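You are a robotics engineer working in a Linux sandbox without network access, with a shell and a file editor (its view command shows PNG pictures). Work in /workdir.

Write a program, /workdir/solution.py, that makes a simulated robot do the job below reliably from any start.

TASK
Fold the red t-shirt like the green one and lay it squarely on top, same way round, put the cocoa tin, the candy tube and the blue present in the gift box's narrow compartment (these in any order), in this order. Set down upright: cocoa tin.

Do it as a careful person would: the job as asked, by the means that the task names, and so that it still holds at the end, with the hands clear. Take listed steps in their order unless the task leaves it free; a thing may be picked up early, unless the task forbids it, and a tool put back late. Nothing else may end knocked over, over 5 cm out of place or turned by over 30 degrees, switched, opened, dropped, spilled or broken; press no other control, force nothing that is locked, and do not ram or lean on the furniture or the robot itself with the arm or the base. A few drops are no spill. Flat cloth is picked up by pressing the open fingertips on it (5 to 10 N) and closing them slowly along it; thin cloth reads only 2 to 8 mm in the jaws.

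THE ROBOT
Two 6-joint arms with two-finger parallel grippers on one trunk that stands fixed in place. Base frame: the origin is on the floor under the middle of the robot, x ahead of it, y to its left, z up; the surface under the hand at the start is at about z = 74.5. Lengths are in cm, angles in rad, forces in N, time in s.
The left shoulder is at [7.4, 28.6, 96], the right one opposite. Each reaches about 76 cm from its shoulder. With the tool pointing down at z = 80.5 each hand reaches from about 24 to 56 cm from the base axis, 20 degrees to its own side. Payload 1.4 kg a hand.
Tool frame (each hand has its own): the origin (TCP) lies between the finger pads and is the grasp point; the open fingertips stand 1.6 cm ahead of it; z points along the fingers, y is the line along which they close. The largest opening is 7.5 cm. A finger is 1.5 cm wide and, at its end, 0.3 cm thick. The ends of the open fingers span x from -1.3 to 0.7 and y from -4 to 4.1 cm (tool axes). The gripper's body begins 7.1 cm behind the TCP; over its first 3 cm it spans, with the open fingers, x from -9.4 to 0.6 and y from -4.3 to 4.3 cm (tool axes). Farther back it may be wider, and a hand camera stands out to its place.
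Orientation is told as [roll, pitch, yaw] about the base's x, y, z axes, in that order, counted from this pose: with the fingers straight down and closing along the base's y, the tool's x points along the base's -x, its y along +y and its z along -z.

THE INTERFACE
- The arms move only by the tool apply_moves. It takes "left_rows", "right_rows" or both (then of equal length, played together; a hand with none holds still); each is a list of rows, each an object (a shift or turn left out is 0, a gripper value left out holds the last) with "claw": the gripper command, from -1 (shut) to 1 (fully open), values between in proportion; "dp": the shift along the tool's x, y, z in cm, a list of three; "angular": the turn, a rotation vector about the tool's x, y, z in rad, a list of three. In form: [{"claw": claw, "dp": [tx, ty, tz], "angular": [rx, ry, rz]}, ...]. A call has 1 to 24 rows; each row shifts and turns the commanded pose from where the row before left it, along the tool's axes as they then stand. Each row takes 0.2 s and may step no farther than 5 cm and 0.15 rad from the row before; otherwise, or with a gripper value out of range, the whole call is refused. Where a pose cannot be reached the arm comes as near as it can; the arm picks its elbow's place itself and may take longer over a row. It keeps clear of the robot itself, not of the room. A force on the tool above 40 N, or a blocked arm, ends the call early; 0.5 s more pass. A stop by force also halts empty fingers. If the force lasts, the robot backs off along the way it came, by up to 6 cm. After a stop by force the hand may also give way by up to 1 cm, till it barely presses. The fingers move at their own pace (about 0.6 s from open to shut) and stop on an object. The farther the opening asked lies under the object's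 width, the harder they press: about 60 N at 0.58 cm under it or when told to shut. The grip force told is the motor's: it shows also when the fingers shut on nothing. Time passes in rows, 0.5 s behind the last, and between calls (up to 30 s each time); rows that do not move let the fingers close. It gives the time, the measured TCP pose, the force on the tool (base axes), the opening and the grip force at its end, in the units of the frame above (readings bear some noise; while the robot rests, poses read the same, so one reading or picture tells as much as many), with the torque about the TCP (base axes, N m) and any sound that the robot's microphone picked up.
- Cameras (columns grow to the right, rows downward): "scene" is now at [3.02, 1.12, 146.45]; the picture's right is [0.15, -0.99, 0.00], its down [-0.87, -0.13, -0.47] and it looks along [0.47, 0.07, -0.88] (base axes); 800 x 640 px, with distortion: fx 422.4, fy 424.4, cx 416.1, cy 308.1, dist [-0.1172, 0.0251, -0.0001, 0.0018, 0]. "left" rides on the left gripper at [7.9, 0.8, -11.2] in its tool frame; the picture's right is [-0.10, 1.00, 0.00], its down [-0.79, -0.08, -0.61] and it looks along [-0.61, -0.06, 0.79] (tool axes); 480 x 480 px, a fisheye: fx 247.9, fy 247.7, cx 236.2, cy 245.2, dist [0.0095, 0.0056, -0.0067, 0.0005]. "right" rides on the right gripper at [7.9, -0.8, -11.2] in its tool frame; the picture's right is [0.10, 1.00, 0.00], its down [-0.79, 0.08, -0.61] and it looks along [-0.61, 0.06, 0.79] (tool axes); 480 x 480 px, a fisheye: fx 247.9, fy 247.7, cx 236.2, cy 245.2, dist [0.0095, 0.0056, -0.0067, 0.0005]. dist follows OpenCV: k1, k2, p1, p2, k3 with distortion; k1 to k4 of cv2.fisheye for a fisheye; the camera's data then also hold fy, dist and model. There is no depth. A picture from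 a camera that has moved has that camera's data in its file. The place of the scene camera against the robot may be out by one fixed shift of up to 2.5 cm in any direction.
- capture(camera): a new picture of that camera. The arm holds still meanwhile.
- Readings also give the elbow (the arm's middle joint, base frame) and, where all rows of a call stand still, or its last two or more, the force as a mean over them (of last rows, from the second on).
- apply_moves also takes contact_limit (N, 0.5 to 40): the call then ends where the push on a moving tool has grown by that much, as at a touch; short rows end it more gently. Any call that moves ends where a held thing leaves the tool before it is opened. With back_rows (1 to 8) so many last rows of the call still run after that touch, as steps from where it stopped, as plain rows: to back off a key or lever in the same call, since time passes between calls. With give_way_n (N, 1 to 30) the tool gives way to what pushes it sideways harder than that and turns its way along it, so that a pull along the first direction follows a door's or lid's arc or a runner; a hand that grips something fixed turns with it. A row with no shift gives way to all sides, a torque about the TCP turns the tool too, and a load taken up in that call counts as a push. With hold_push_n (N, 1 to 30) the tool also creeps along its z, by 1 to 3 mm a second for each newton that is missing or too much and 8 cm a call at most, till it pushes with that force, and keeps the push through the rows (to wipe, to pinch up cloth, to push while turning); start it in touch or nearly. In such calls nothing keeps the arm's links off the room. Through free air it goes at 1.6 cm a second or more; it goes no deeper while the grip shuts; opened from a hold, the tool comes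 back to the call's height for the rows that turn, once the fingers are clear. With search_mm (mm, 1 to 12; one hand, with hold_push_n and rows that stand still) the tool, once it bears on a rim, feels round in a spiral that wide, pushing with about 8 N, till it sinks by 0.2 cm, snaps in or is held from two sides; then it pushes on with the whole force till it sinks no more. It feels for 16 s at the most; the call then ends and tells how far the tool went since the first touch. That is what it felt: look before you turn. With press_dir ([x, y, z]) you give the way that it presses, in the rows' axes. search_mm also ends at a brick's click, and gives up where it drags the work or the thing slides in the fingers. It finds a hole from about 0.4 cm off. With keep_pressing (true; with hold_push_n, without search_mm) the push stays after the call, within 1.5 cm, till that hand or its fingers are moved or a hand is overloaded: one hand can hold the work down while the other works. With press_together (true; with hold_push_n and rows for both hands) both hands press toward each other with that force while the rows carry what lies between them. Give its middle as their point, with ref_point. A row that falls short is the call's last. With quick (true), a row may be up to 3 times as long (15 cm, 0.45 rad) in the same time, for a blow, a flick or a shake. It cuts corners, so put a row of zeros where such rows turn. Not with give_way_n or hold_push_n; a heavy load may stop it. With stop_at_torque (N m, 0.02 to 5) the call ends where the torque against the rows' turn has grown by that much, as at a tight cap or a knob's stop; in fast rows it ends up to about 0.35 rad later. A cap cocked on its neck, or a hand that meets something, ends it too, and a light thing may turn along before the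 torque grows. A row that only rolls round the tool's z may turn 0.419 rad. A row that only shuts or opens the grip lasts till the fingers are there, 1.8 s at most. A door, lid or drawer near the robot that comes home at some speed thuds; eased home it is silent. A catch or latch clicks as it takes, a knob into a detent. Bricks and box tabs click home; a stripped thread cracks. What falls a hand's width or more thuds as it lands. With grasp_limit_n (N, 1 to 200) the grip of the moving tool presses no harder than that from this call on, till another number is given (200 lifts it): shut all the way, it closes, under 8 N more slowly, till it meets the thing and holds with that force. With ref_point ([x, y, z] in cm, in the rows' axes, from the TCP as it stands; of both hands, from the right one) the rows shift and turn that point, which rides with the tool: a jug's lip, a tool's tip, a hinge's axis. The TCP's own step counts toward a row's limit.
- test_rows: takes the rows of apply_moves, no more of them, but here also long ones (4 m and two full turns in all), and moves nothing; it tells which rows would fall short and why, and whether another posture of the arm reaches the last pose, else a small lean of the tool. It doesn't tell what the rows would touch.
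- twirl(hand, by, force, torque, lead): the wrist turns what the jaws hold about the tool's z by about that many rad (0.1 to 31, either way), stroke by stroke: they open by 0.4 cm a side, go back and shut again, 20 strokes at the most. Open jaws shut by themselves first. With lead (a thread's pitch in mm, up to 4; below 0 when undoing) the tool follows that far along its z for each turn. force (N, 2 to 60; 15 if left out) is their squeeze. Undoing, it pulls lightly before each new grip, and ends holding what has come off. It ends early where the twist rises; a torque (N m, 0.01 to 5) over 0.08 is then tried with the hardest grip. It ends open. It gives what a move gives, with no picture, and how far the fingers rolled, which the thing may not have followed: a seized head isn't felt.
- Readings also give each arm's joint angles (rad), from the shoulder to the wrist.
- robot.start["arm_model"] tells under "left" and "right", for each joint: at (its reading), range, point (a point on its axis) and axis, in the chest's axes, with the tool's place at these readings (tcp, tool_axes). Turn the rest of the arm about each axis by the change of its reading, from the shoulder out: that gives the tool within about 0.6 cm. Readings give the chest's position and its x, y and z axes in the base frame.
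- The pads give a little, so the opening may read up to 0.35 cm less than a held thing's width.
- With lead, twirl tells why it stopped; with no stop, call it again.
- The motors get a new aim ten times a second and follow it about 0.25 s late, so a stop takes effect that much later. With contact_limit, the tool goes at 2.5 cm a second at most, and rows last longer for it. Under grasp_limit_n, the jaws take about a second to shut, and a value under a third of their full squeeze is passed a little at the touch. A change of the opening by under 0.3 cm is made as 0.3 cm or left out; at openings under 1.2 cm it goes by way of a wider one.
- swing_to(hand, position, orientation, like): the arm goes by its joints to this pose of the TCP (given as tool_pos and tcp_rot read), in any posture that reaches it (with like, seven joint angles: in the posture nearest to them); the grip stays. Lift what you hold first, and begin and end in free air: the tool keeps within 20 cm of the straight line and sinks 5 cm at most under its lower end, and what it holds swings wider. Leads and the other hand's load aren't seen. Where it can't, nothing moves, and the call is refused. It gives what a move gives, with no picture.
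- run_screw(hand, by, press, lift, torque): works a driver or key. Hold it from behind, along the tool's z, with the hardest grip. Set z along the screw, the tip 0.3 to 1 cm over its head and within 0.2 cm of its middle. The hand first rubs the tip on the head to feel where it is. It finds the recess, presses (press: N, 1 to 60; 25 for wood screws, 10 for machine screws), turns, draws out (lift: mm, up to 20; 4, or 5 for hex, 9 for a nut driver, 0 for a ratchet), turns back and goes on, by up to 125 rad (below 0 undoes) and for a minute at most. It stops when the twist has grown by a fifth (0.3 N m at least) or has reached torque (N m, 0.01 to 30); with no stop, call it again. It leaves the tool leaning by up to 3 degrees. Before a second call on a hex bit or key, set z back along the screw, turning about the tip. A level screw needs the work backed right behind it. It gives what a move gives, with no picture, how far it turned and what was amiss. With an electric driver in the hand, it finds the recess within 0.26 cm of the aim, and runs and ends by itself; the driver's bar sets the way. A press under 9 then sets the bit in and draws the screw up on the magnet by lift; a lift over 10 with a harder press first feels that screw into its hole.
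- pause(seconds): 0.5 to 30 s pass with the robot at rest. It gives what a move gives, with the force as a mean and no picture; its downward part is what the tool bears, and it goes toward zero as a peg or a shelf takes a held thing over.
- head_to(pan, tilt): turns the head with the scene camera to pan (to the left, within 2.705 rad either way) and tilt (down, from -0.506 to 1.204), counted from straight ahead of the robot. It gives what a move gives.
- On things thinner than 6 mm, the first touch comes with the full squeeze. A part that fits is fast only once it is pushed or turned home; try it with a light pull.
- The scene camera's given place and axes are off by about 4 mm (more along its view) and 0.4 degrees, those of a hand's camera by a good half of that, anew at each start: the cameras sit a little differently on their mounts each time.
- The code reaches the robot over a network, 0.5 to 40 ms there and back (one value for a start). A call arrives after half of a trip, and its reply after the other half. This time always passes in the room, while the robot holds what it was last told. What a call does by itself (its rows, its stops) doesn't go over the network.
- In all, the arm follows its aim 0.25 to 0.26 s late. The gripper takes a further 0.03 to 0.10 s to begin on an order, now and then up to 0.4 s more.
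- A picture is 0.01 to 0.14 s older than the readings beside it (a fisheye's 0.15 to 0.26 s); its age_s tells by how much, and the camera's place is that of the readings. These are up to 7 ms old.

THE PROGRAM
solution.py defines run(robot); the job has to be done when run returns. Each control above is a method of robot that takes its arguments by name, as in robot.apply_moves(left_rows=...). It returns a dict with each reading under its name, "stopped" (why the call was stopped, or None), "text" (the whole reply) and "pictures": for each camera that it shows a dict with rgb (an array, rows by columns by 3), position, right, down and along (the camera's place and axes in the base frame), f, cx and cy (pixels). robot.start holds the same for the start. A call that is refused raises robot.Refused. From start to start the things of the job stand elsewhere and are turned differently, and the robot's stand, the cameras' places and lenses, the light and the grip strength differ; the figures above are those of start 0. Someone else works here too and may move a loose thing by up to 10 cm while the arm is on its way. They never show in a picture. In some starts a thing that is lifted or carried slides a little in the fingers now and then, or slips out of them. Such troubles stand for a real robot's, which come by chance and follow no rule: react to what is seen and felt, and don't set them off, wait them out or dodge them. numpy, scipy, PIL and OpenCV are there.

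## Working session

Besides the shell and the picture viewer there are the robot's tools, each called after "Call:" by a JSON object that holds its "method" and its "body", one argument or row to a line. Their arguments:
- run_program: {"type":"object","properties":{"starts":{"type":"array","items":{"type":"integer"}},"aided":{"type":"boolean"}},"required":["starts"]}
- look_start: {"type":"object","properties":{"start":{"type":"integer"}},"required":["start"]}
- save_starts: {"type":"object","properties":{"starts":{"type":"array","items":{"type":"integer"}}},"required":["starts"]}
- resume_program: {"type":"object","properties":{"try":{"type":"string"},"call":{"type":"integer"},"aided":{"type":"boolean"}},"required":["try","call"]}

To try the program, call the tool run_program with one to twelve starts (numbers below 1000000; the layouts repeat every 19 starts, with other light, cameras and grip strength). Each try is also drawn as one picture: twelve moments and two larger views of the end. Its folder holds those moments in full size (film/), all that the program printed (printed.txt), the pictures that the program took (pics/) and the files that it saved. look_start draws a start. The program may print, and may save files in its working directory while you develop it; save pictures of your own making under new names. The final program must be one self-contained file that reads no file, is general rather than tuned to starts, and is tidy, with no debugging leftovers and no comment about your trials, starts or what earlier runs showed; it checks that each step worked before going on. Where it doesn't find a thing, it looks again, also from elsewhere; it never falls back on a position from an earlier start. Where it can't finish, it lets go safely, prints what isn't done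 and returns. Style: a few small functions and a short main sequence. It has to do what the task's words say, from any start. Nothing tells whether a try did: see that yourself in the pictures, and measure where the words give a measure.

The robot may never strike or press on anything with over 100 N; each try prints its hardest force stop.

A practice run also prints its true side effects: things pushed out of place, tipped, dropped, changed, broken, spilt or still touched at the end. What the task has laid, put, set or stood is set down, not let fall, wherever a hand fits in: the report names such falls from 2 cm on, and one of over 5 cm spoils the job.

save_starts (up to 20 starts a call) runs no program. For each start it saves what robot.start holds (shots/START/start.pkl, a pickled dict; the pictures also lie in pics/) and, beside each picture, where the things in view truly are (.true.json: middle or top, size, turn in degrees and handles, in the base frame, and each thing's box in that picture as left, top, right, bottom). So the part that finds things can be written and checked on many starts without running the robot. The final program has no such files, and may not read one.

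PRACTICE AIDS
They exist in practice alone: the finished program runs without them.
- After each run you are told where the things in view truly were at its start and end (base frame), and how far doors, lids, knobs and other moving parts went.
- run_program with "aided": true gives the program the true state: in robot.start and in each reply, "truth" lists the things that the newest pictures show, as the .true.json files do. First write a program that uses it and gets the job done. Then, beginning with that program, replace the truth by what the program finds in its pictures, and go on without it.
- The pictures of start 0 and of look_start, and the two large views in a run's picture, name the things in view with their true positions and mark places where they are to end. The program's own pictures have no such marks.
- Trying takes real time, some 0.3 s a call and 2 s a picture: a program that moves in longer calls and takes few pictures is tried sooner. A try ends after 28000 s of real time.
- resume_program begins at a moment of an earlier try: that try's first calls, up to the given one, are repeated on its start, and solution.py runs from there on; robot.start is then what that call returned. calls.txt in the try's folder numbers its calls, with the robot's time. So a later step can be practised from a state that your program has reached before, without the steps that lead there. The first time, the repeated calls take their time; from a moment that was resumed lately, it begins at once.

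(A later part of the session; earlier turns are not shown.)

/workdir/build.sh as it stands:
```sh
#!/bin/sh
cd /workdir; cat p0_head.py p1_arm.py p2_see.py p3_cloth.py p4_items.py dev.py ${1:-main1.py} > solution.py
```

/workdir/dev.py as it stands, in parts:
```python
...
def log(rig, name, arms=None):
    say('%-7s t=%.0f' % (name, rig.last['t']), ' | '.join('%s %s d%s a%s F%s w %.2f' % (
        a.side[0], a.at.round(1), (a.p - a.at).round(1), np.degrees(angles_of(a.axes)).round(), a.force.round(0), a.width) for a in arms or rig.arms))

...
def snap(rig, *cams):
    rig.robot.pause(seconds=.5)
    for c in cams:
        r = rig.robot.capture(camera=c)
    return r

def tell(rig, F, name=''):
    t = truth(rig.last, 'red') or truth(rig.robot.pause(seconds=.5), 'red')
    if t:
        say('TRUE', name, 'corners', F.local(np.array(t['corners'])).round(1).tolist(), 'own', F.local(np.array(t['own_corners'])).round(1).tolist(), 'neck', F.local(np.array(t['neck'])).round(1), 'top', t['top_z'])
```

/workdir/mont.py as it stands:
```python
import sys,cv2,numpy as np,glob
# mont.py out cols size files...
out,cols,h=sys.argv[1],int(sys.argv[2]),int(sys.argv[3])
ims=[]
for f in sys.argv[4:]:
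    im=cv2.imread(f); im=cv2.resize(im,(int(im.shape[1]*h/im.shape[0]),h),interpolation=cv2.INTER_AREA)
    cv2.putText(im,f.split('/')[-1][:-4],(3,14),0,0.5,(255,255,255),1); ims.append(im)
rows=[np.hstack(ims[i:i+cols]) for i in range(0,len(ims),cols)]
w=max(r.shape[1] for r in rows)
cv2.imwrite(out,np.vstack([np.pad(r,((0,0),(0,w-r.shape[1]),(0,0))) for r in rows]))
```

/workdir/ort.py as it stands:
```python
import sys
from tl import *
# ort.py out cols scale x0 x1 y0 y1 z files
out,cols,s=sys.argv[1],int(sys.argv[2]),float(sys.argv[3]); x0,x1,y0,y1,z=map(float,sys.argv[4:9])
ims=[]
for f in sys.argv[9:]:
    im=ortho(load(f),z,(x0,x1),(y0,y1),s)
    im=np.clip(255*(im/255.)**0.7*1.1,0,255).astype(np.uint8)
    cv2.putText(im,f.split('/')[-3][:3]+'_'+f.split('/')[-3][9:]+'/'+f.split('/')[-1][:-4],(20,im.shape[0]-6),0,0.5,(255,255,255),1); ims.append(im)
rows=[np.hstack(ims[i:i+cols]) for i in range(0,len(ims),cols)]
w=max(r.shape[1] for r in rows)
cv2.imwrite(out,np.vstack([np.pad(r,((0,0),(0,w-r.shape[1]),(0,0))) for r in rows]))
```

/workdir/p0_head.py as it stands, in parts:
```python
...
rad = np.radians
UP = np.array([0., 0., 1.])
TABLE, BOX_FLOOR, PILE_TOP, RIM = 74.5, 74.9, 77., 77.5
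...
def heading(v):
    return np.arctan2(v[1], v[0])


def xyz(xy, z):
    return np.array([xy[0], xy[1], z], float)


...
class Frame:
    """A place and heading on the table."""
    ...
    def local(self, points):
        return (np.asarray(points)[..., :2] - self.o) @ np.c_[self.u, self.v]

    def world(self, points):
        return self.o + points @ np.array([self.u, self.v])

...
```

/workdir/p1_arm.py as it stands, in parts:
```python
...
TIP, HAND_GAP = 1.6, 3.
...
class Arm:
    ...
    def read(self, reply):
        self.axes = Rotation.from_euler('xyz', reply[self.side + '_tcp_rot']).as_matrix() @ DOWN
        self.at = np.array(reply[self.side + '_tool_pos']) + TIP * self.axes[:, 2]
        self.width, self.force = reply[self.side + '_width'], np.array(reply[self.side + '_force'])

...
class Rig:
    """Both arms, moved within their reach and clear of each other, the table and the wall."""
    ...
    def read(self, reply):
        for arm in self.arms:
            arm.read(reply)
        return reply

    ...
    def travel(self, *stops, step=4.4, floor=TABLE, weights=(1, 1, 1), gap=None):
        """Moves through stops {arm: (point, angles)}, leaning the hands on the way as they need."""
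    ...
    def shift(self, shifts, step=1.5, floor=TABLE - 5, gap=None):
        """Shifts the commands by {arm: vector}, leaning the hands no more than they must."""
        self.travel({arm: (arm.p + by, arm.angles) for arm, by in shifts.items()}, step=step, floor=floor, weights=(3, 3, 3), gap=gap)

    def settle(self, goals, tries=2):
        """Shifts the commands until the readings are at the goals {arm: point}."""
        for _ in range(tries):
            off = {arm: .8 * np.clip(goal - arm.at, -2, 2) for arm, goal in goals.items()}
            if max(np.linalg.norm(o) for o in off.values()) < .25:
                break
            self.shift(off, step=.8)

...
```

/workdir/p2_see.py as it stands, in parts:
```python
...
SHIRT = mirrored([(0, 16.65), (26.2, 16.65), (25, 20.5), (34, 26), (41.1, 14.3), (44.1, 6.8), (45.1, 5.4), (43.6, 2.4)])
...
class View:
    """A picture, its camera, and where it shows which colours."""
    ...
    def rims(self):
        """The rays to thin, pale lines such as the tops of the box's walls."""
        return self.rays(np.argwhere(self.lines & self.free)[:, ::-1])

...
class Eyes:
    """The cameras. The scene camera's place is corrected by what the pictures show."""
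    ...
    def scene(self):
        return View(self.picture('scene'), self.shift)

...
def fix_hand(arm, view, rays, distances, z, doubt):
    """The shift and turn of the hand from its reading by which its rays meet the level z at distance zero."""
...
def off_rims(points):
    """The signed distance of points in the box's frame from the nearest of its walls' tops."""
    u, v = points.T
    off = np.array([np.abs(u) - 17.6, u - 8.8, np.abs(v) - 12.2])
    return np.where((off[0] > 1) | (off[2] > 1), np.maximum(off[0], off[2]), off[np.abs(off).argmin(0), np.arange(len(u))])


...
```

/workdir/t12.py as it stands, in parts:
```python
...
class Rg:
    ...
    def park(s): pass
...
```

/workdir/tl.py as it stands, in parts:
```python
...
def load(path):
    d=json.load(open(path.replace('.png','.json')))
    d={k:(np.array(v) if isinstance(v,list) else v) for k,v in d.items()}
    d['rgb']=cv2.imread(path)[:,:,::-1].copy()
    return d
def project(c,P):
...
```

View /workdir/runs/020_start16/film.png

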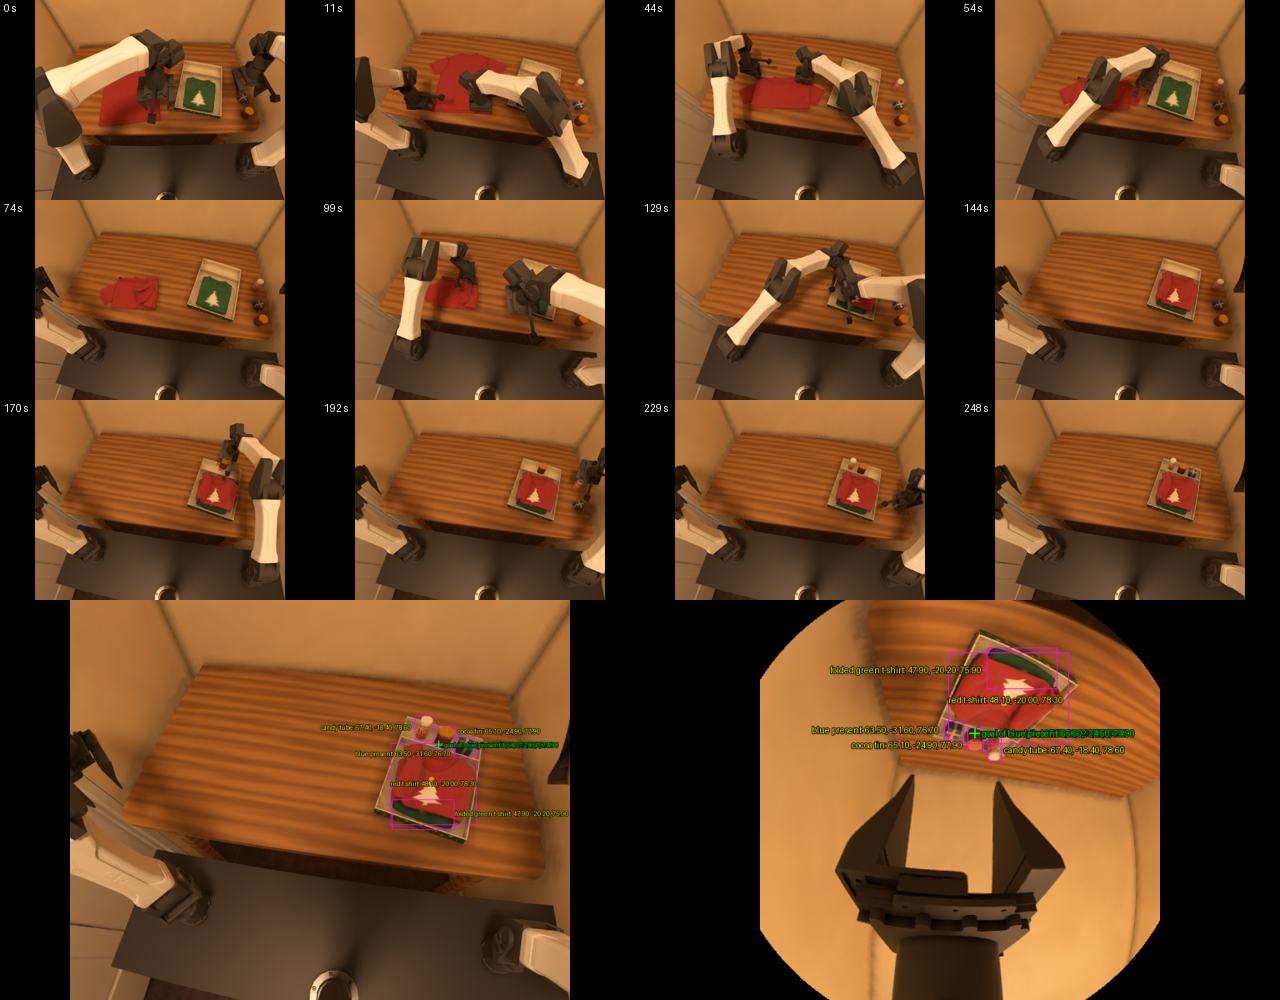

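```bash
cd /workdir; python - <<'EOF'
import json
T=json.load(open('shots/16/pics/000_scene.true.json'))
for t in T['things']:
    if 'shirt' in t['name']: print(t)
print([k for k in T if k!='things'])
EOF
cd runs/020_start16/pics; python /workdir/mont.py /workdir/v/f2.png 3 480 059_left.png 073_right.png 087_right.png 093_left.png 094_right.png $(ls *_right.png | sed -n 9p)
```

```text
{'name': 'red t-shirt', 'centre': [53.6, 21.2, 74.7], 'corners': [[62.5, 47.4, 74.8], [28.9, 35.4, 74.7], [32.2, 2.3, 74.7], [67.5, -2.8, 74.8]], 'top_z': 75.3, 'own_corners': [[32.2, 2.3, 74.7], [28.9, 35.4, 74.7], [62.5, 47.4, 74.8], [67.5, -2.8, 74.8]], 'lies_open': 1.0, 'neck': [73.8, 23.2, 74.7], 'box': [204, 216, 433, 405]}
{'name': 'folded green t-shirt', 'centre': [47.9, -20.2, 75.9], 'size': [18.9, 22.9, 2.1], 'yaw': -104.0, 'tilt': 0, 'foot_top_z': [74.9, 77.0], 'box': [473, 246, 578, 359]}
['time_s']
```

View /workdir/v/f2.png

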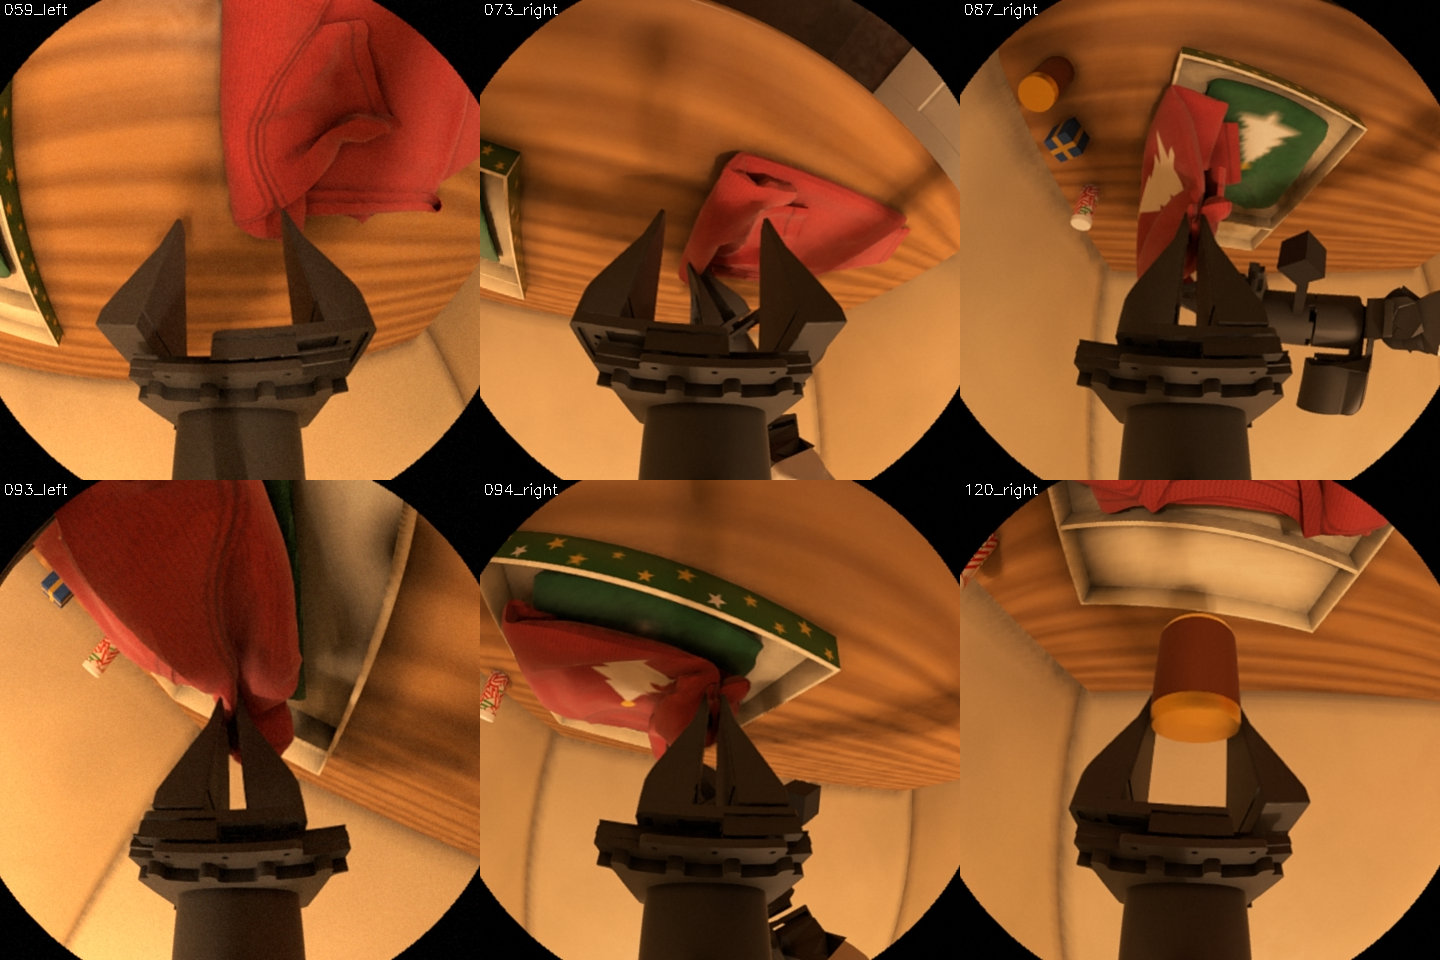

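```bash
cd /workdir; for s in 14 10; do echo == $s; grep -E "^(true|survey|fix|shirt|pile|found|near|   widths|upper|hinge|TRUE  )" runs/020_start$s/log.txt | cut -c1-200 | head -24; done; for s in 1 12; do echo == $s;  grep -A9 -E "^near" runs/020_start$s/log.txt | cut -c1-200; grep -A1 TROUBLE runs/020_start$s/log.txt | cut -c1-300; done
```

```text
== 14
true (31.0 33.5 -3°) (54.9 -12.1 7°) (50.0 -12.7 6°)
survey -42.0 (31.7 34.1 -3°) (55.6 -11.2 7°) (50.8 -12.0 7°) [1. 1.] [ 0.   0.  -0.7]
fix left [ 0.5 -0.7 -0. ] [-0.  2. -3.] 1.0 336
fix right [ 1.4 -2.6 -0.2] [-1. -0. -0.] 1.0 268
shirt (30.7 35.8 -3°)
   widths [0.19, 0.45]
fix left [-0.7  2.2 -0.5] [-3.  1. -8.] 0.88 327
fix right [-2.2 -1.5 -0.8] [-0. -1. -0.] 0.89 363
upper (10.2 29.0 3°)
pile (49.9 -10.4 7°)
found upper (11.5 26.4 10°) 1.0
TRUE  corners [[34.6, 22.5], [24.5, 17.8], [24.4, -22.5], [34.5, -27.2]] own [[37.8, -19.7], [38.1, 12.1], [34.6, 22.5], [34.5, -27.2]] neck [43.1 -2.4] top 77.1
fix left [ 0.2  3.1 -0.5] [ 2.  0. -3.] 1.0 212
   widths [0.26]
found upper (11.7 25.9 10°) 1.0
TRUE  corners [[34.6, 22.6], [24.6, 17.9], [21.6, -7.7], [44.1, -8.4]] own [[41.7, -9.0], [38.2, 12.0], [34.6, 22.6], [34.5, 3.7]] neck [42.7 -2.8] top 79.4
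near 21.8 edge v -6.9..-7.9
fix left [-0.3  2.5 -0.2] [ 2.  2. -2.] 1.0 344
   widths [0.99]
fix right [ 0.3  0.3 -0.1] [-7.  4.  4.] 1.0 210
   widths [0.7]
hinge   t=114 l [ 55.3 -19.2  94.3] d[ 0.8  0.5 -1.2] a[ 13.   5. -64.] F[-2.  1.  0.] w 0.96 | r [ 42.5 -20.9  92.6] d[-0.8  0.4  0. ] a[16. 23.  3.] F[3. 1. 1.] w 0.70
fix right [-1.2  2.1 -1.3] [-1.  2. -0.] 0.99 202
fix right [-1.   1.3 -1.5] [-1.  2.  1.] 0.98 213
== 10
true (21.9 31.1 -2°) (35.0 -10.1 1°) (30.1 -10.2 0°)
survey -43.0 (21.6 30.9 -2°) (34.7 -10.2 0°) (30.0 -10.4 1°) [1. 1.] [ 0.   0.  -0.9]
fix left [-1.2  1.   0. ] [ 1. -1. -2.] 1.0 384
fix right [-1.   0.3 -0. ] [ 0.  1. -2.] 1.0 257
shirt (22.7 30.3 -2°)
   widths [0.31, 0.18]
fix left [ 0.8 -0.2 -0.1] [-2. -3. -7.] 0.84 355
fix right [-1.8 -1.7 -0.3] [ 0. -2. -4.] 0.89 379
upper (9.4 27.9 5°)
pile (31.1 -11.0 1°)
found upper (11.0 27.0 8°) 1.0
TRUE  corners [[33.8, 26.0], [23.9, 20.9], [23.8, -19.1], [33.8, -24.1]] own [[41.1, -15.6], [42.7, 15.6], [33.8, 26.0], [33.8, -24.1]] neck [42.4  1. ] top 76.7
fix left [ 1.3 -1.3 -0. ] [ 1. -1. -2.] 1.0 242
   widths [0.24]
found upper (11.6 25.5 9°) 1.0
TRUE  corners [[34.0, 26.0], [23.9, 21.1], [20.4, -6.1], [42.3, -8.5]] own [[41.2, -3.7], [42.7, 15.2], [34.0, 26.0], [34.1, 5.4]] neck [41.9  0.5] top 78.6
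near 21.0 edge v -7.7..-10.1
fix left [ 1.1 -1.   0.2] [ 1. -0. -2.] 1.0 308
   widths [0.62]
fix right [0.6 0.  0. ] [-2.  2. -3.] 1.0 229
   widths [0.33]
hinge   t=114 l [ 36.5 -19.7  95.3] d[ 0.3 -0.2 -0.9] a[ -2.  -0. -41.] F[-3.  2. -1.] w 0.51 | r [ 21.2 -20.2  93.6] d[ 0.2 -0.  -0.3] a[ 7. 20.  1.] F[ 0. -0.  1.] w 0.31
fix right [ 1.1 -0.2 -0.1] [ 1. -0. -2.] 0.9 205
fix right [ 1.3 -0.5  0. ] [ 2. -0. -2.] 0.85 201
== 1
near 20.9 edge v -6.9..-8.4
fix left [ 0.3 -0.2  0.1] [-0. -1.  4.] 1.0 300
down    t=85 l [49.4 21.6 75.3] d[-0.9  0.8 -2.3] a[10.  1.  5.] F[-2. -2.  5.] w 5.99
   off [array([ 0. , -0.1])]
shut    t=86 l [49.  22.3 75.4] d[-0.5  0.1 -2.4] a[10.  1.  7.] F[-2.  1.  8.] w 0.74
   widths [0.74]
fix right [ 0.1 -1.  -0. ] [-2.  2.  1.] 1.0 215
TROUBLE t=96 l [49.1 22.5 77.6] d[-0.2 -0.2 -0.1] a[  8.  -0. -33.] F[-0.  0.  0.] w 0.70 | r [33.9 18.7 75.9] d[0. 0. 0.] a[19. 19.  8.] F[-2. -3.  0.] w 5.99
stopped in row 3 (right hand): the force on the tool passed its limit at 40 N (the readings are from after the stop); the commanded pose is now the measured one
box [ 4.616e+01 -1.736e+01 -2.000e-02] 0.65
TROUBLE t=96 l [49.1 22.5 77.6] d[-0.2 -0.2 -0.1] a[  8.  -0. -33.] F[-0.  0.  0.] w 0.70 | r [33.9 18.7 75.9] d[0. 0. 0.] a[19. 19.  8.] F[-2. -3.  0.] w 5.99
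stopped in row 3 (right hand): the force on the tool passed its limit at 40 N (the readings are from after the stop); the commanded pose is now the measured one
== 12
near 21.9 edge v -8.0..-8.4
fix left [-0.8  1.9  0.1] [ 0.  2. -0.] 1.0 290
down    t=81 l [53.1 19.6 75. ] d[-0.7 -0.2 -2.4] a[5. 2. 5.] F[-1.  0.  5.] w 6.03
   off [array([ 0.1, -0.1])]
shut    t=83 l [52.9 20.  75.2] d[-0.4 -0.6 -2.5] a[4. 1. 7.] F[ 7. -0.  9.] w 0.86
   widths [0.84]
fix right [-0.3 -0.1 -0.1] [-2. -1.  6.] 1.0 190
down    t=98 r [38.5 21.5 76.5] d[-2.  -3.2 -6.7] a[18. 26. 23.] F[-2. -3. 14.] w 5.96
   off [array([0.3, 0.7])]
TROUBLE t=100 l [52.9 19.8 77.9] d[ 0.2 -0.4 -0.4] a[  3.  -0. -33.] F[ 0.  0. -0.] w 0.84 | r [39.  20.9 76.1] d[0. 0. 0.] a[17. 25. 23.] F[-1. -2.  5.] w 0.73
TROUBLE t=100 l [52.9 19.8 77.9] d[ 0.2 -0.4 -0.4] a[  3.  -0. -33.] F[ 0.  0. -0.] w 0.84 | r [39.  20.9 76.1] d[0. 0. 0.] a[17. 25. 23.] F[-1. -2.  5.] w 0.73
stopped in row 2 (right hand): the force on the tool passed its limit at 40 N (the readings are from after the stop); the commanded pose is now the measured one
```

```bash
cd /workdir; ls runs/020_start14/pics | grep png | head -12 | tr '\n' ' '; ls runs/020_start14/pics | grep true | head -3; cat > t13.py <<'EOF'
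import sys,json
from tl import *
say=print
exec(open('p0_head.py').read()); exec(open('p2_see.py').read())
T={t['name']:t for t in json.load(open('shots/14/pics/000_scene.true.json'))['things']}
c=np.array(T['red t-shirt']['own_corners'])[:,:2]; F=Frame((c[0]+c[1])/2,heading(c[1]-c[0])-np.pi/2)
ims=[]
for f in ['010_left','012_right']:
    cam=load(f'runs/020_start14/pics/{f}.png'); im=np.ascontiguousarray(cam['rgb'][:,:,::-1])
    P=F.world(SHIRT); Q=np.vstack([np.linspace(a,b,20) for a,b in zip(P,np.roll(P,-1,0))])
    for u,v in project(cam,np.c_[Q,np.full(len(Q),74.8)]): cv2.circle(im,(int(u),int(v)),1,(255,255,0),-1)
    ims.append(im)
cv2.imwrite('v/f3.png',np.hstack(ims))
EOF
python t13.py; sed -n 1,14p runs/020_start14/calls.txt | cut -c1-150
```

```text
000_left.png 000_right.png 000_scene.png 005_scene.png 010_left.png 012_right.png 024_left.png 026_right.png 038_scene.png 041_left.png 059_scene.png 062_left.png 1 3.1 s apply_moves
2 4.1 s head_to
3 5.1 s pause
4 5.2 s capture
5 7.7 s apply_moves
6 10.4 s apply_moves
7 11.4 s pause
8 11.4 s capture
9 12.5 s pause
10 12.5 s capture
11 13.8 s apply_moves
12 14.6 s apply_moves
13 15.3 s apply_moves
14 17.7 s apply_moves
```

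View /workdir/v/f3.png

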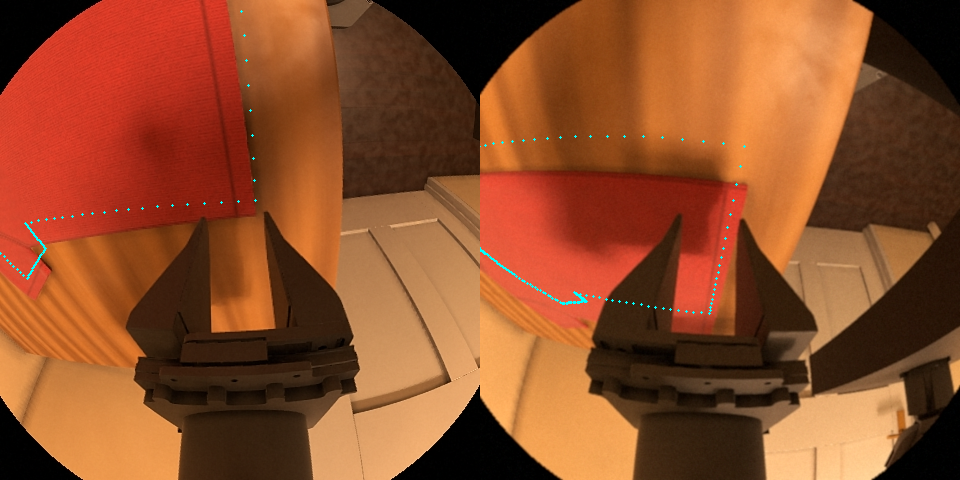

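```bash
cd /workdir; F=""; for k in 3 4; do for s in 1 10 12 14 16 2; do F="$F $(ls runs/020_start$s/pics/*scene.png | sed -n ${k}p)"; done; done; python ort.py v/f4.png 3 8.5 25 62 -10 58 75.5 $F
```

```text
(no output)
```

View /workdir/v/f4.png

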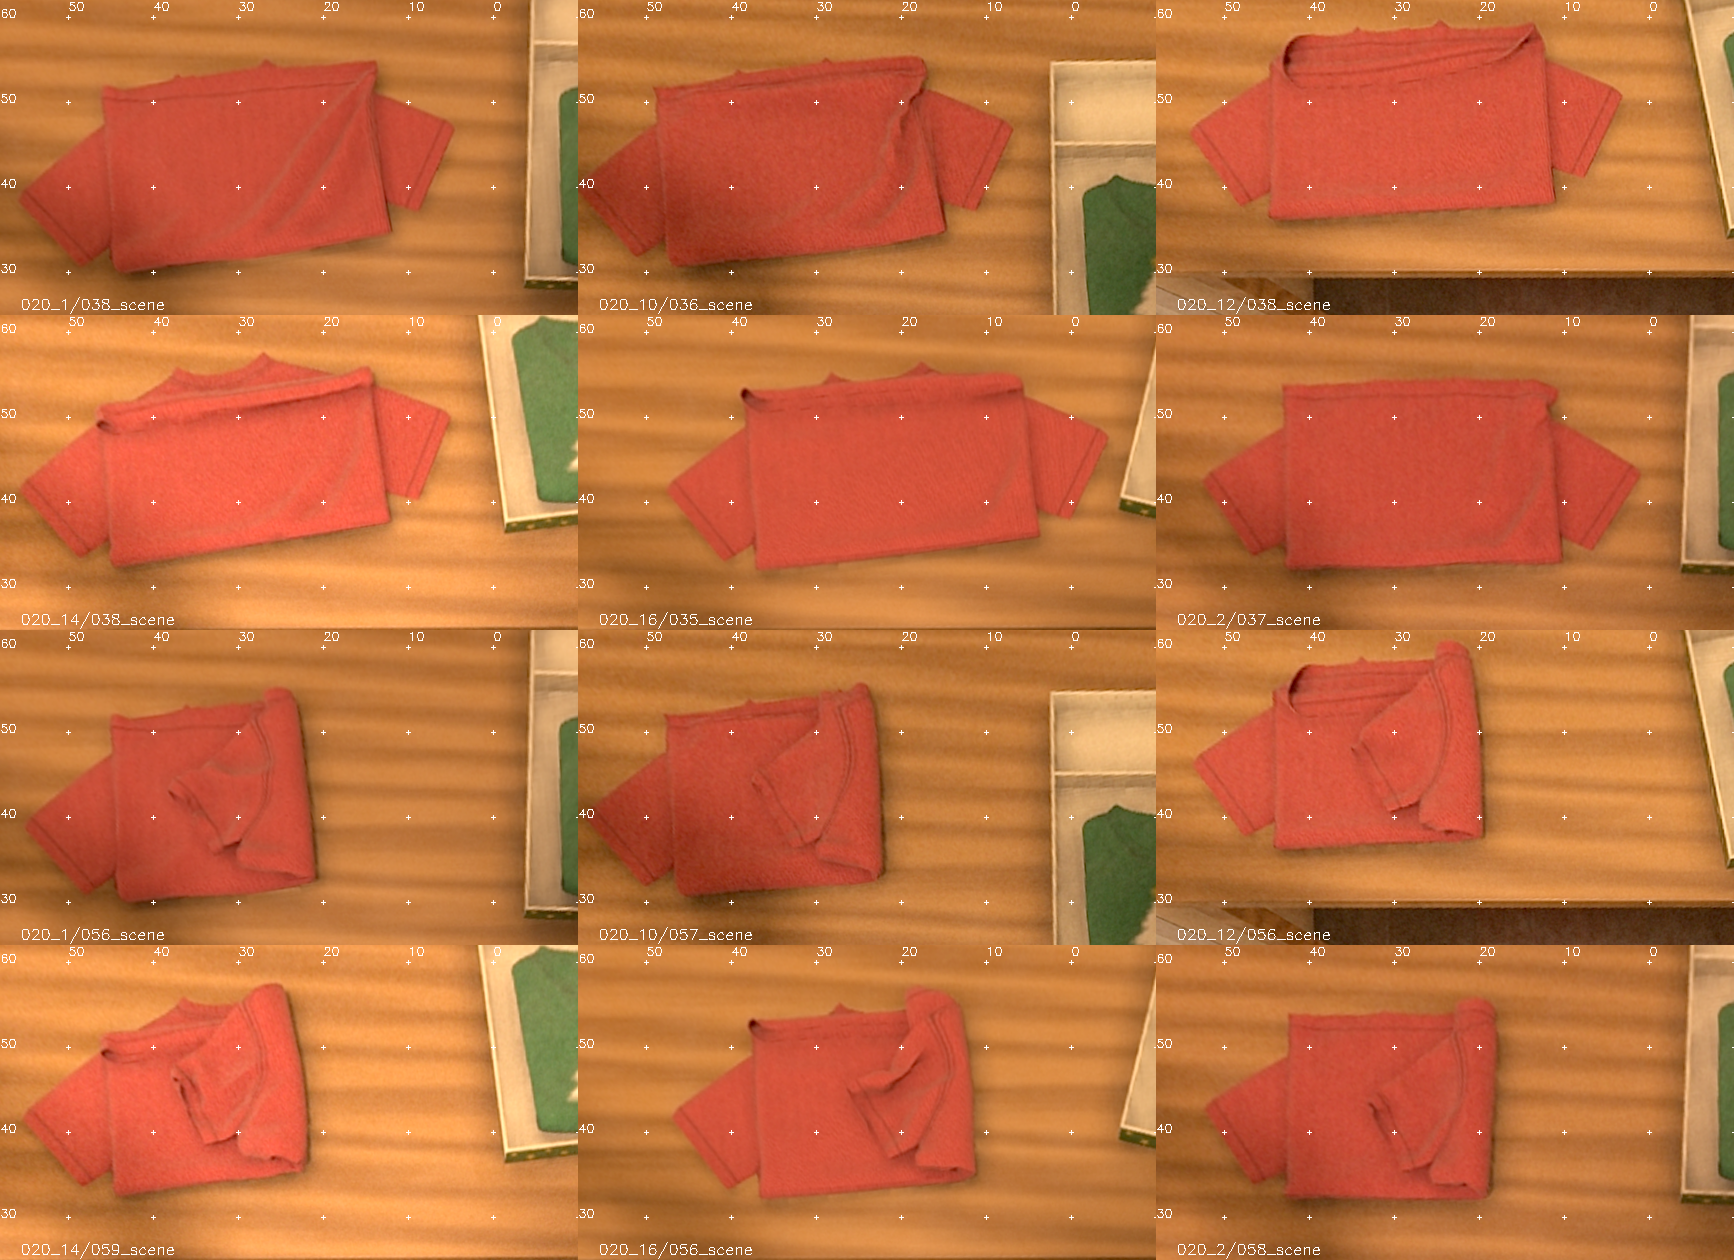

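```bash
cd /workdir; cat runs/020_start14/pics/0*_right.json | head -c 700; echo; cat > t14.py <<'EOF'
import sys,json,glob
from tl import *
say=print
exec(open('p0_head.py').read()); exec(open('p1_arm.py').read()); exec(open('p2_see.py').read())
class A: pass
def arm_of(cam,side):
    # tool pose from the camera pose
    s=1 if side=='left' else -1
    C=np.array([[-.10*s,1,0],[-.79,-.08*s,-.61],[-.61,-.06*s,.79]]).T
    U,_,Vt=np.linalg.svd(C); C=U@Vt
    W=np.array([cam['right'],cam['down'],cam['along']]).T
    a=A(); a.side=side; a.axes=W@C.T; a.at=cam['position']-a.axes@[7.9,.8*s,-11.2]+TIP*a.axes[:,2]; a.width=.7
    return a
if __name__=='__main__':
  ims=[]
  for d in sys.argv[1:]:
    n=int(d.split('start')[1])%19
    T={t['name']:t for t in json.load(open(f'shots/{n}/pics/000_scene.true.json'))['things']}
    B=Frame(T['flat gift box']['centre'],rad(T['flat gift box']['yaw']+90))
    L=sorted(glob.glob(d+'/pics/*left.png'))[-1]
    Rs=[f for f in sorted(glob.glob(d+'/pics/*right.png')) if f.split('/')[-1]<'%03d_z'%(int(L.split('/')[-1][:3])+1)][-2:]
    print(d)
    for f in Rs+[L]:
        cam=load(f); side=f.split('_')[-1][:-4]; a=arm_of(cam,side); v=View(cam)
        print('  ',f[-13:],a.at.round(1),end=' ')
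        fx=fix_hand(a,v,v.rims(),lambda p:off_rims(B.local(p)),RIM,1.5)
        im=np.ascontiguousarray(cam['rgb'][:,:,::-1]); im[v.lines&v.free]=(255,0,255)
        if fx:
            cam['position']=a.at+fx[0]+fx[1]@(cam['position']-a.at)
            for k in ('right','down','along'): cam[k]=fx[1]@cam[k]
            P=[B(u,w,RIM) for u in (-17.6,8.8,17.6) for w in np.arange(-12.2,12.3,1)]+[B(u,w,RIM) for w in (-12.2,12.2) for u in np.arange(-17.6,17.7,1)]
            for u,w in project(cam,P): cv2.circle(im,(int(u),int(w)),1,(255,255,0),-1)
        ims.append(cv2.resize(im,(320,320),interpolation=cv2.INTER_AREA))
  cv2.imwrite('v/f5.png',np.hstack([np.vstack(ims[i:i+3]) for i in range(0,len(ims),3)]))
EOF
python t14.py runs/020_start{10,14,16,2}
```

```text
{"position": [24.08, -24.09, 112.59], "right": [-0.1045, 0.9945, 0.012], "down": [0.782, 0.0747, 0.6189], "along": [0.6145, 0.0741, -0.7854], "f": 247.9, "cx": 236.2, "cy": 245.2, "fy": 247.7, "dist": [0.0095, 0.0056, -0.0067, 0.0005], "model": "fisheye", "age_s": 0.202}{"position": [31.25, 7.91, 89.26], "right": [-0.9964, -0.0388, -0.0746], "down": [-0.0834, 0.57, 0.8174], "along": [0.0108, 0.8207, -0.5713], "f": 247.9, "cx": 236.2, "cy": 245.2, "fy": 247.7, "dist": [0.0095, 0.0056, -0.0067, 0.0005], "model": "fisheye", "age_s": 0.198}{"position": [39.05, 4.73, 98.07], "right": [-0.9424, -0.1311, -0.3076], "down": [-0.3307, 0.5014, 0.7995], "along": [0.0495, 0.8553, -0.5158], "f": 247.9, "c
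runs/020_start10
   089_right.png [ 21.3 -20.3  93.5] fix right [-1.8  1.7 -0.1] [1. 2. 4.] 0.51 210
   096_right.png [21.2 -6.  79.9]    /095_left.png [36.5 -4.5 79.9] fix left [-0.6 -0.6 -0.2] [-5.  2. -2.] 0.83 202
runs/020_start14
   089_right.png [ 42.5 -20.4  92.6] fix right [-1.5 -1.6  0.5] [ 3. -0.  2.] 0.78 217
   096_right.png [40.5 -6.6 80. ] fix right [ 0.5 -1.9 -0.7] [-3.  2.  1.] 0.94 206
   /095_left.png [53.9 -4.9 80.2] fix left [-0.1  0.4 -0.2] [-3. -1. -2.] 0.89 214
runs/020_start16
   087_right.png [ 37.2 -27.3  94. ] fix right [-0.2 -0.7  0. ] [ 1. -1.  1.] 0.71 224
   094_right.png [ 40.7 -12.3  80. ] fix right [ 0.5  0.  -0.1] [-0.  0.  1.] 0.96 212
   /093_left.png [ 54.1 -15.3  80.4] fix left [-0.3 -0.1 -0.4] [-1. -1.  2.] 0.89 205
runs/020_start2
   095_right.png [ 35.1 -10.9  80.1] fix right [-0.  -0.1 -0. ] [ 1.  1. -1.] 0.94 215
   101_right.png [ 34.9 -10.5  80.1] fix right [ 0.2  0.1 -0.2] [ 1.  1. -0.] 0.94 209
   /100_left.png [ 48.1 -10.7  80.1] fix left [ 1.  -0.7  0. ] [2. 1. 1.] 0.87 204
```

View /workdir/v/f5.png

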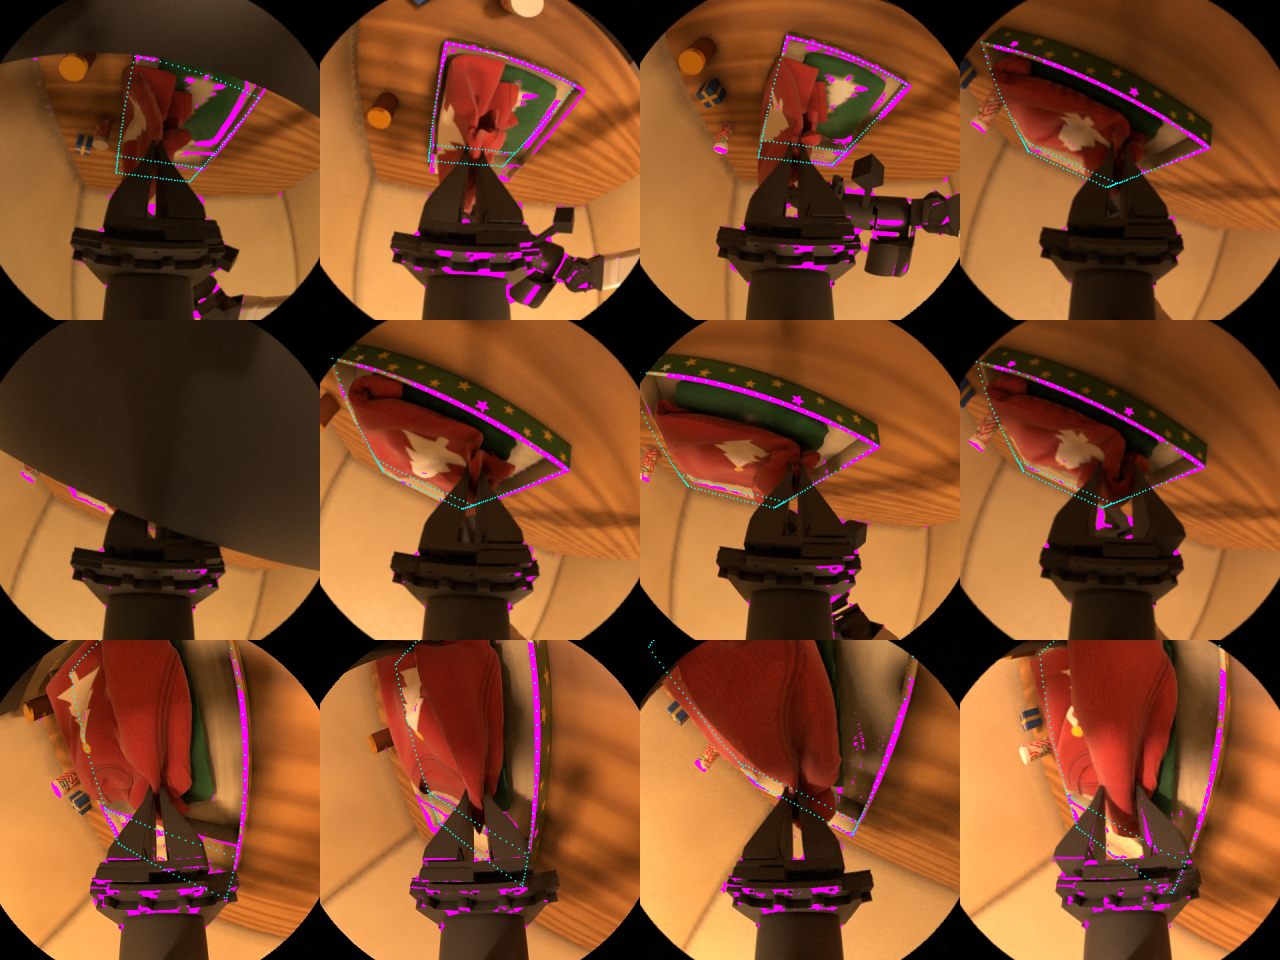

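```bash
cd /workdir
sed -n 88,104p runs/020_start16/calls.txt | tr '\n' ';'
cat > main4.py <<'EOF'


def run(robot):
    rig = Rig(robot)
    eyes = Eyes(rig)
    L, R = rig.arms
    rig.wall = -53
    G = Frame((47.9, -20.2), rad(-14))
    def look():
        rig.travel({R: (G(-8, 0, 86), rad([-14, 45, 0]))}); snap(rig, 'right')
        rig.travel({R: (G(2, -8, 88), rad([-70, 30, 0]))}); snap(rig, 'right')
        rig.park(); eyes.scene(); rig.read(robot.pause(seconds=.5)); tell(rig, G, 'END')
    look()
    for u in (-6, 0, 6):
        rig.travel({R: (G(u, 7, 86), rad([-14, 20, 0]))}, gap=2.)
        rig.travel({R: (G(u, 7, 76), rad([-14, 20, 0]))}, floor=70, step=1.5)
        log(rig, 'press', [R])
        robot.pause(seconds=1)
        rig.travel({R: (G(u, 7, 86), rad([-14, 20, 0]))}, step=2)
    look()
    for u in (-5, 5):
        rig.travel({R: (G(u, 1, 86), rad([-14, 20, 0]))}, gap=2.)
        rig.travel({R: (G(u, 1, 79.3), rad([-14, 20, 0]))}, floor=70, step=1.5)
        rig.settle({R: G(u, 1, 79.5)})
        log(rig, 'wipe', [R])
        rig.shift({R: xyz(9 * G.v, 0)})
        log(rig, 'wipe', [R])
        rig.shift({R: 6 * UP})
    look()
EOF
./build.sh main4.py
```

```text
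88 152.8 s apply_moves;89 153.8 s pause;90 153.8 s capture;91 155.3 s apply_moves;92 156.3 s pause;93 156.4 s capture;94 157.6 s apply_moves;95 158.6 s apply_moves;96 161.3 s apply_moves;97 167.1 s apply_moves;98 168.1 s pause;99 168.2 s capture;100 170.3 s apply_moves;101 171.0 s apply_moves;102 172.2 s apply_moves;103 172.9 s apply_moves;104 173.7 s apply_moves;
```

```bash
cd /workdir; sed -n 62,88p runs/020_start16/calls.txt | tr '\n' ';'
```

```text
62 105.6 s apply_moves;63 108.2 s apply_moves;64 110.1 s apply_moves;65 111.6 s apply_moves;66 117.4 s apply_moves;67 119.0 s pause;68 123.2 s apply_moves;69 124.2 s pause;70 124.2 s capture;71 129.5 s apply_moves;72 130.4 s apply_moves;73 131.2 s apply_moves;74 132.2 s pause;75 132.2 s capture;76 132.3 s capture;77 133.3 s pause;78 134.7 s apply_moves;79 136.3 s apply_moves;80 140.7 s apply_moves;81 141.7 s pause;82 141.8 s capture;83 142.9 s pause;84 143.9 s pause;85 144.0 s capture;86 145.1 s pause;87 145.1 s capture;88 152.8 s apply_moves;
```

Call:
{"method": "resume_program", "body": {
  "try": "020_start16",
  "call": 81,
  "aided": true
}}

```text
start 16: the program ran to its end; ended at 211 s after 54 calls; force stops 0; side effects: none; picture: runs/021_start16/film.png
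truly, at the start (base frame, cm): red t-shirt middle [53.6, 21.2, 74.7], its own corners (two of the hem, then the upper outer ends) [[32.2, 2.3, 74.7], [28.9, 35.4, 74.7], [62.5, 47.4, 74.8], [67.5, -2.8, 74.8]], the middle of its top edge [73.8, 23.2, 74.7], 100% lying open; cocoa tin middle [33.8, -44.0, 77.5], turned 58.0 degrees; gift box's narrow compartment top [65.6, -24.5, 74.9], turned -104.0 degrees; candy tube middle [56.2, -45.7, 78.2], turned -141.0 degrees; blue present middle [43.4, -45.0, 76.3], turned -163.0 degrees; folded green t-shirt middle [47.9, -20.2, 75.9], turned -104.0 degrees; flat gift box middle [52.7, -21.4, 76.0], turned -104.0 degrees
truly, at the end (base frame, cm): red t-shirt middle [48.6, -19.3, 77.9], its own corners (two of the hem, then the upper outer ends) [[59.8, -14.6, 75.4], [58.8, -27.3, 76.5], [51.9, -21.6, 77.1], [48.1, -14.9, 77.1]], the middle of its top edge [58.7, -21.4, 78.2], 33% lying open; cocoa tin middle [33.8, -44.0, 77.5], turned 58.0 degrees; gift box's narrow compartment top [65.6, -24.5, 74.9], turned -104.0 degrees; candy tube middle [56.2, -45.7, 78.2], turned -141.0 degrees; blue present middle [43.4, -45.0, 76.3], turned -163.0 degrees; folded green t-shirt middle [47.9, -20.2, 75.9], turned -104.0 degrees
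```

```bash
cd /workdir; cat runs/021_start16/log.txt | cut -c1-200; cd runs/021_start16/pics; python /workdir/mont.py /workdir/v/f6.png 3 480 $(ls *_right.png | tail -6 | sed -n '1p;3p;5p') $(ls *_right.png | tail -6 | sed -n '2p;4p;6p')
```

```text
TRUE END corners [[-9.2, 9.1], [-9.2, -9.8], [12.8, -8.6], [9.5, 10.5]] own [[10.2, 8.5], [12.2, -4.4], [3.9, -0.5], [-1.5, 5.2]] neck [10.4  0.7] top 82.3
press   t=158 r [ 43.7 -11.6  77.9] d[ 0.1 -0.3 -1.9] a[-13.  20.   1.] F[ 0. -0.  4.] w 2.05
press   t=164 r [ 49.7 -13.1  78.3] d[-0.1 -0.3 -2.3] a[-14.  21.   1.] F[0. 1. 4.] w 1.95
press   t=170 r [ 55.5 -14.4  78.5] d[-0.1 -0.5 -2.5] a[-14.  21.   1.] F[0. 1. 3.] w 1.95
TRUE END corners [[-8.9, 11.4], [-9.1, -9.7], [12.9, -8.6], [10.1, 10.3]] own [[10.3, 8.4], [12.3, -4.4], [4.2, -0.4], [-1.2, 5.2]] neck [10.7  0.7] top 80.4
wipe    t=189 r [ 43.6 -17.8  79.7] d[-0.  -0.5 -1.7] a[-13.  21.   1.] F[-0.  1.  2.] w 1.95
wipe    t=191 r [45.5 -9.5 79.2] d[ 0.3 -0.1 -1.1] a[-13.  21.   2.] F[-4. -2.  0.] w 1.95
wipe    t=197 r [ 53.1 -20.3  79.6] d[-0.1 -0.3 -2. ] a[-14.  21.   1.] F[1. 0. 2.] w 1.95
wipe    t=198 r [ 55.2 -11.8  79.2] d[ 0.  -0.1 -1.6] a[-13.  21.   2.] F[-6. -3.  0.] w 1.95
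TRUE END corners [[-9.0, 11.5], [-9.1, -9.6], [12.9, -8.3], [10.8, 10.2]] own [[10.2, 8.3], [12.3, -4.3], [4.2, -0.4], [-1.1, 5.2]] neck [10.8  1.4] top 80.4
```

View /workdir/v/f6.png

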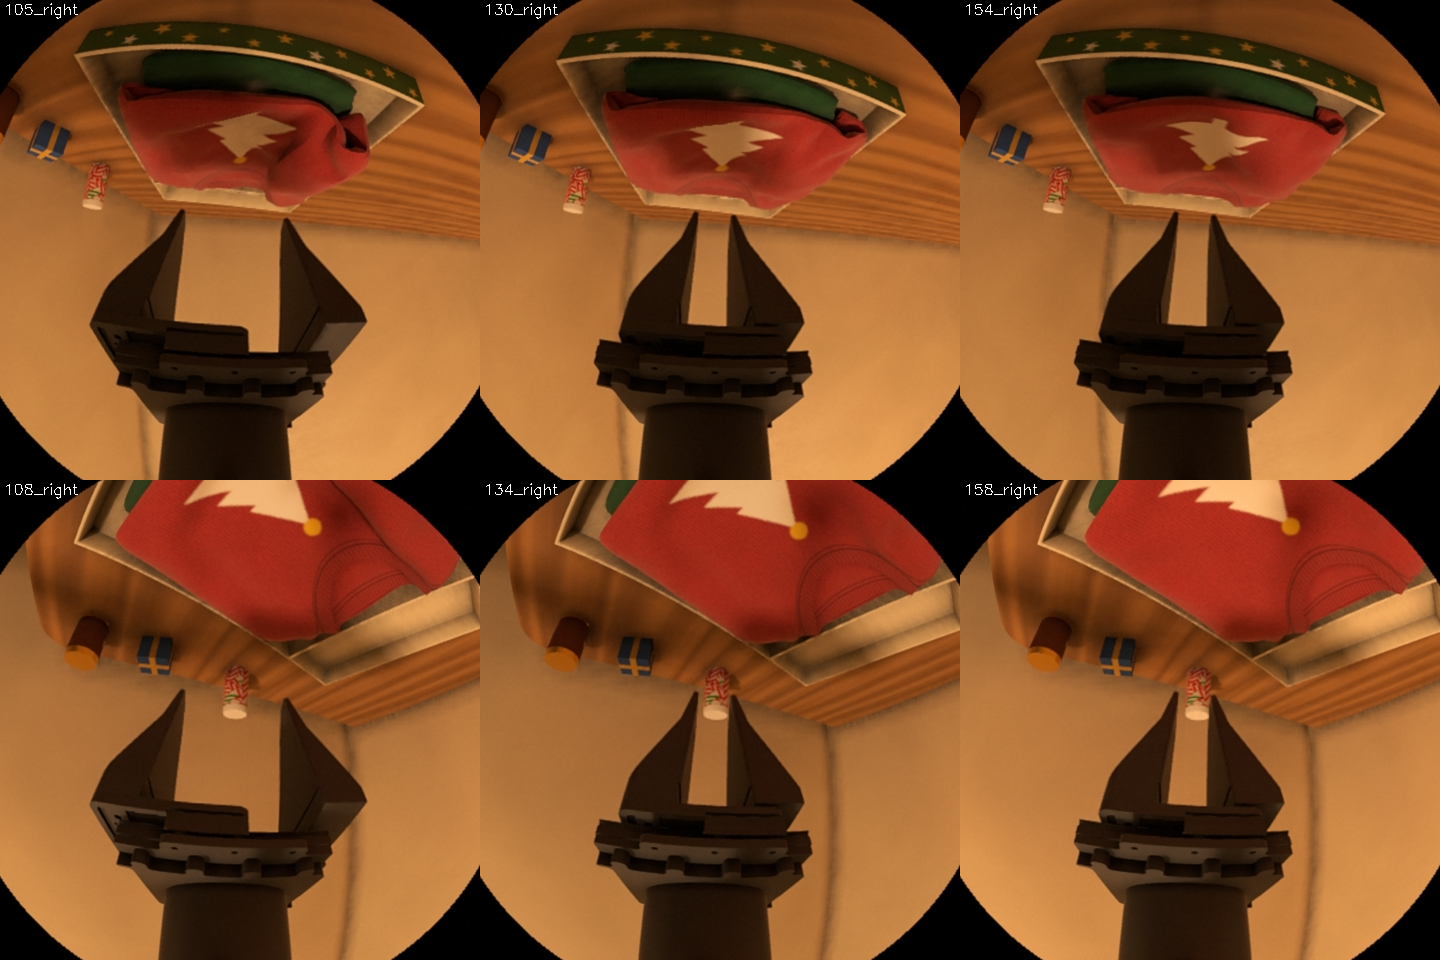

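```bash
cd /workdir; ls runs/021_start16/pics/*scene.png | tr '\n' ' '
```

```text
runs/021_start16/pics/112_scene.png runs/021_start16/pics/137_scene.png runs/021_start16/pics/161_scene.png 
```

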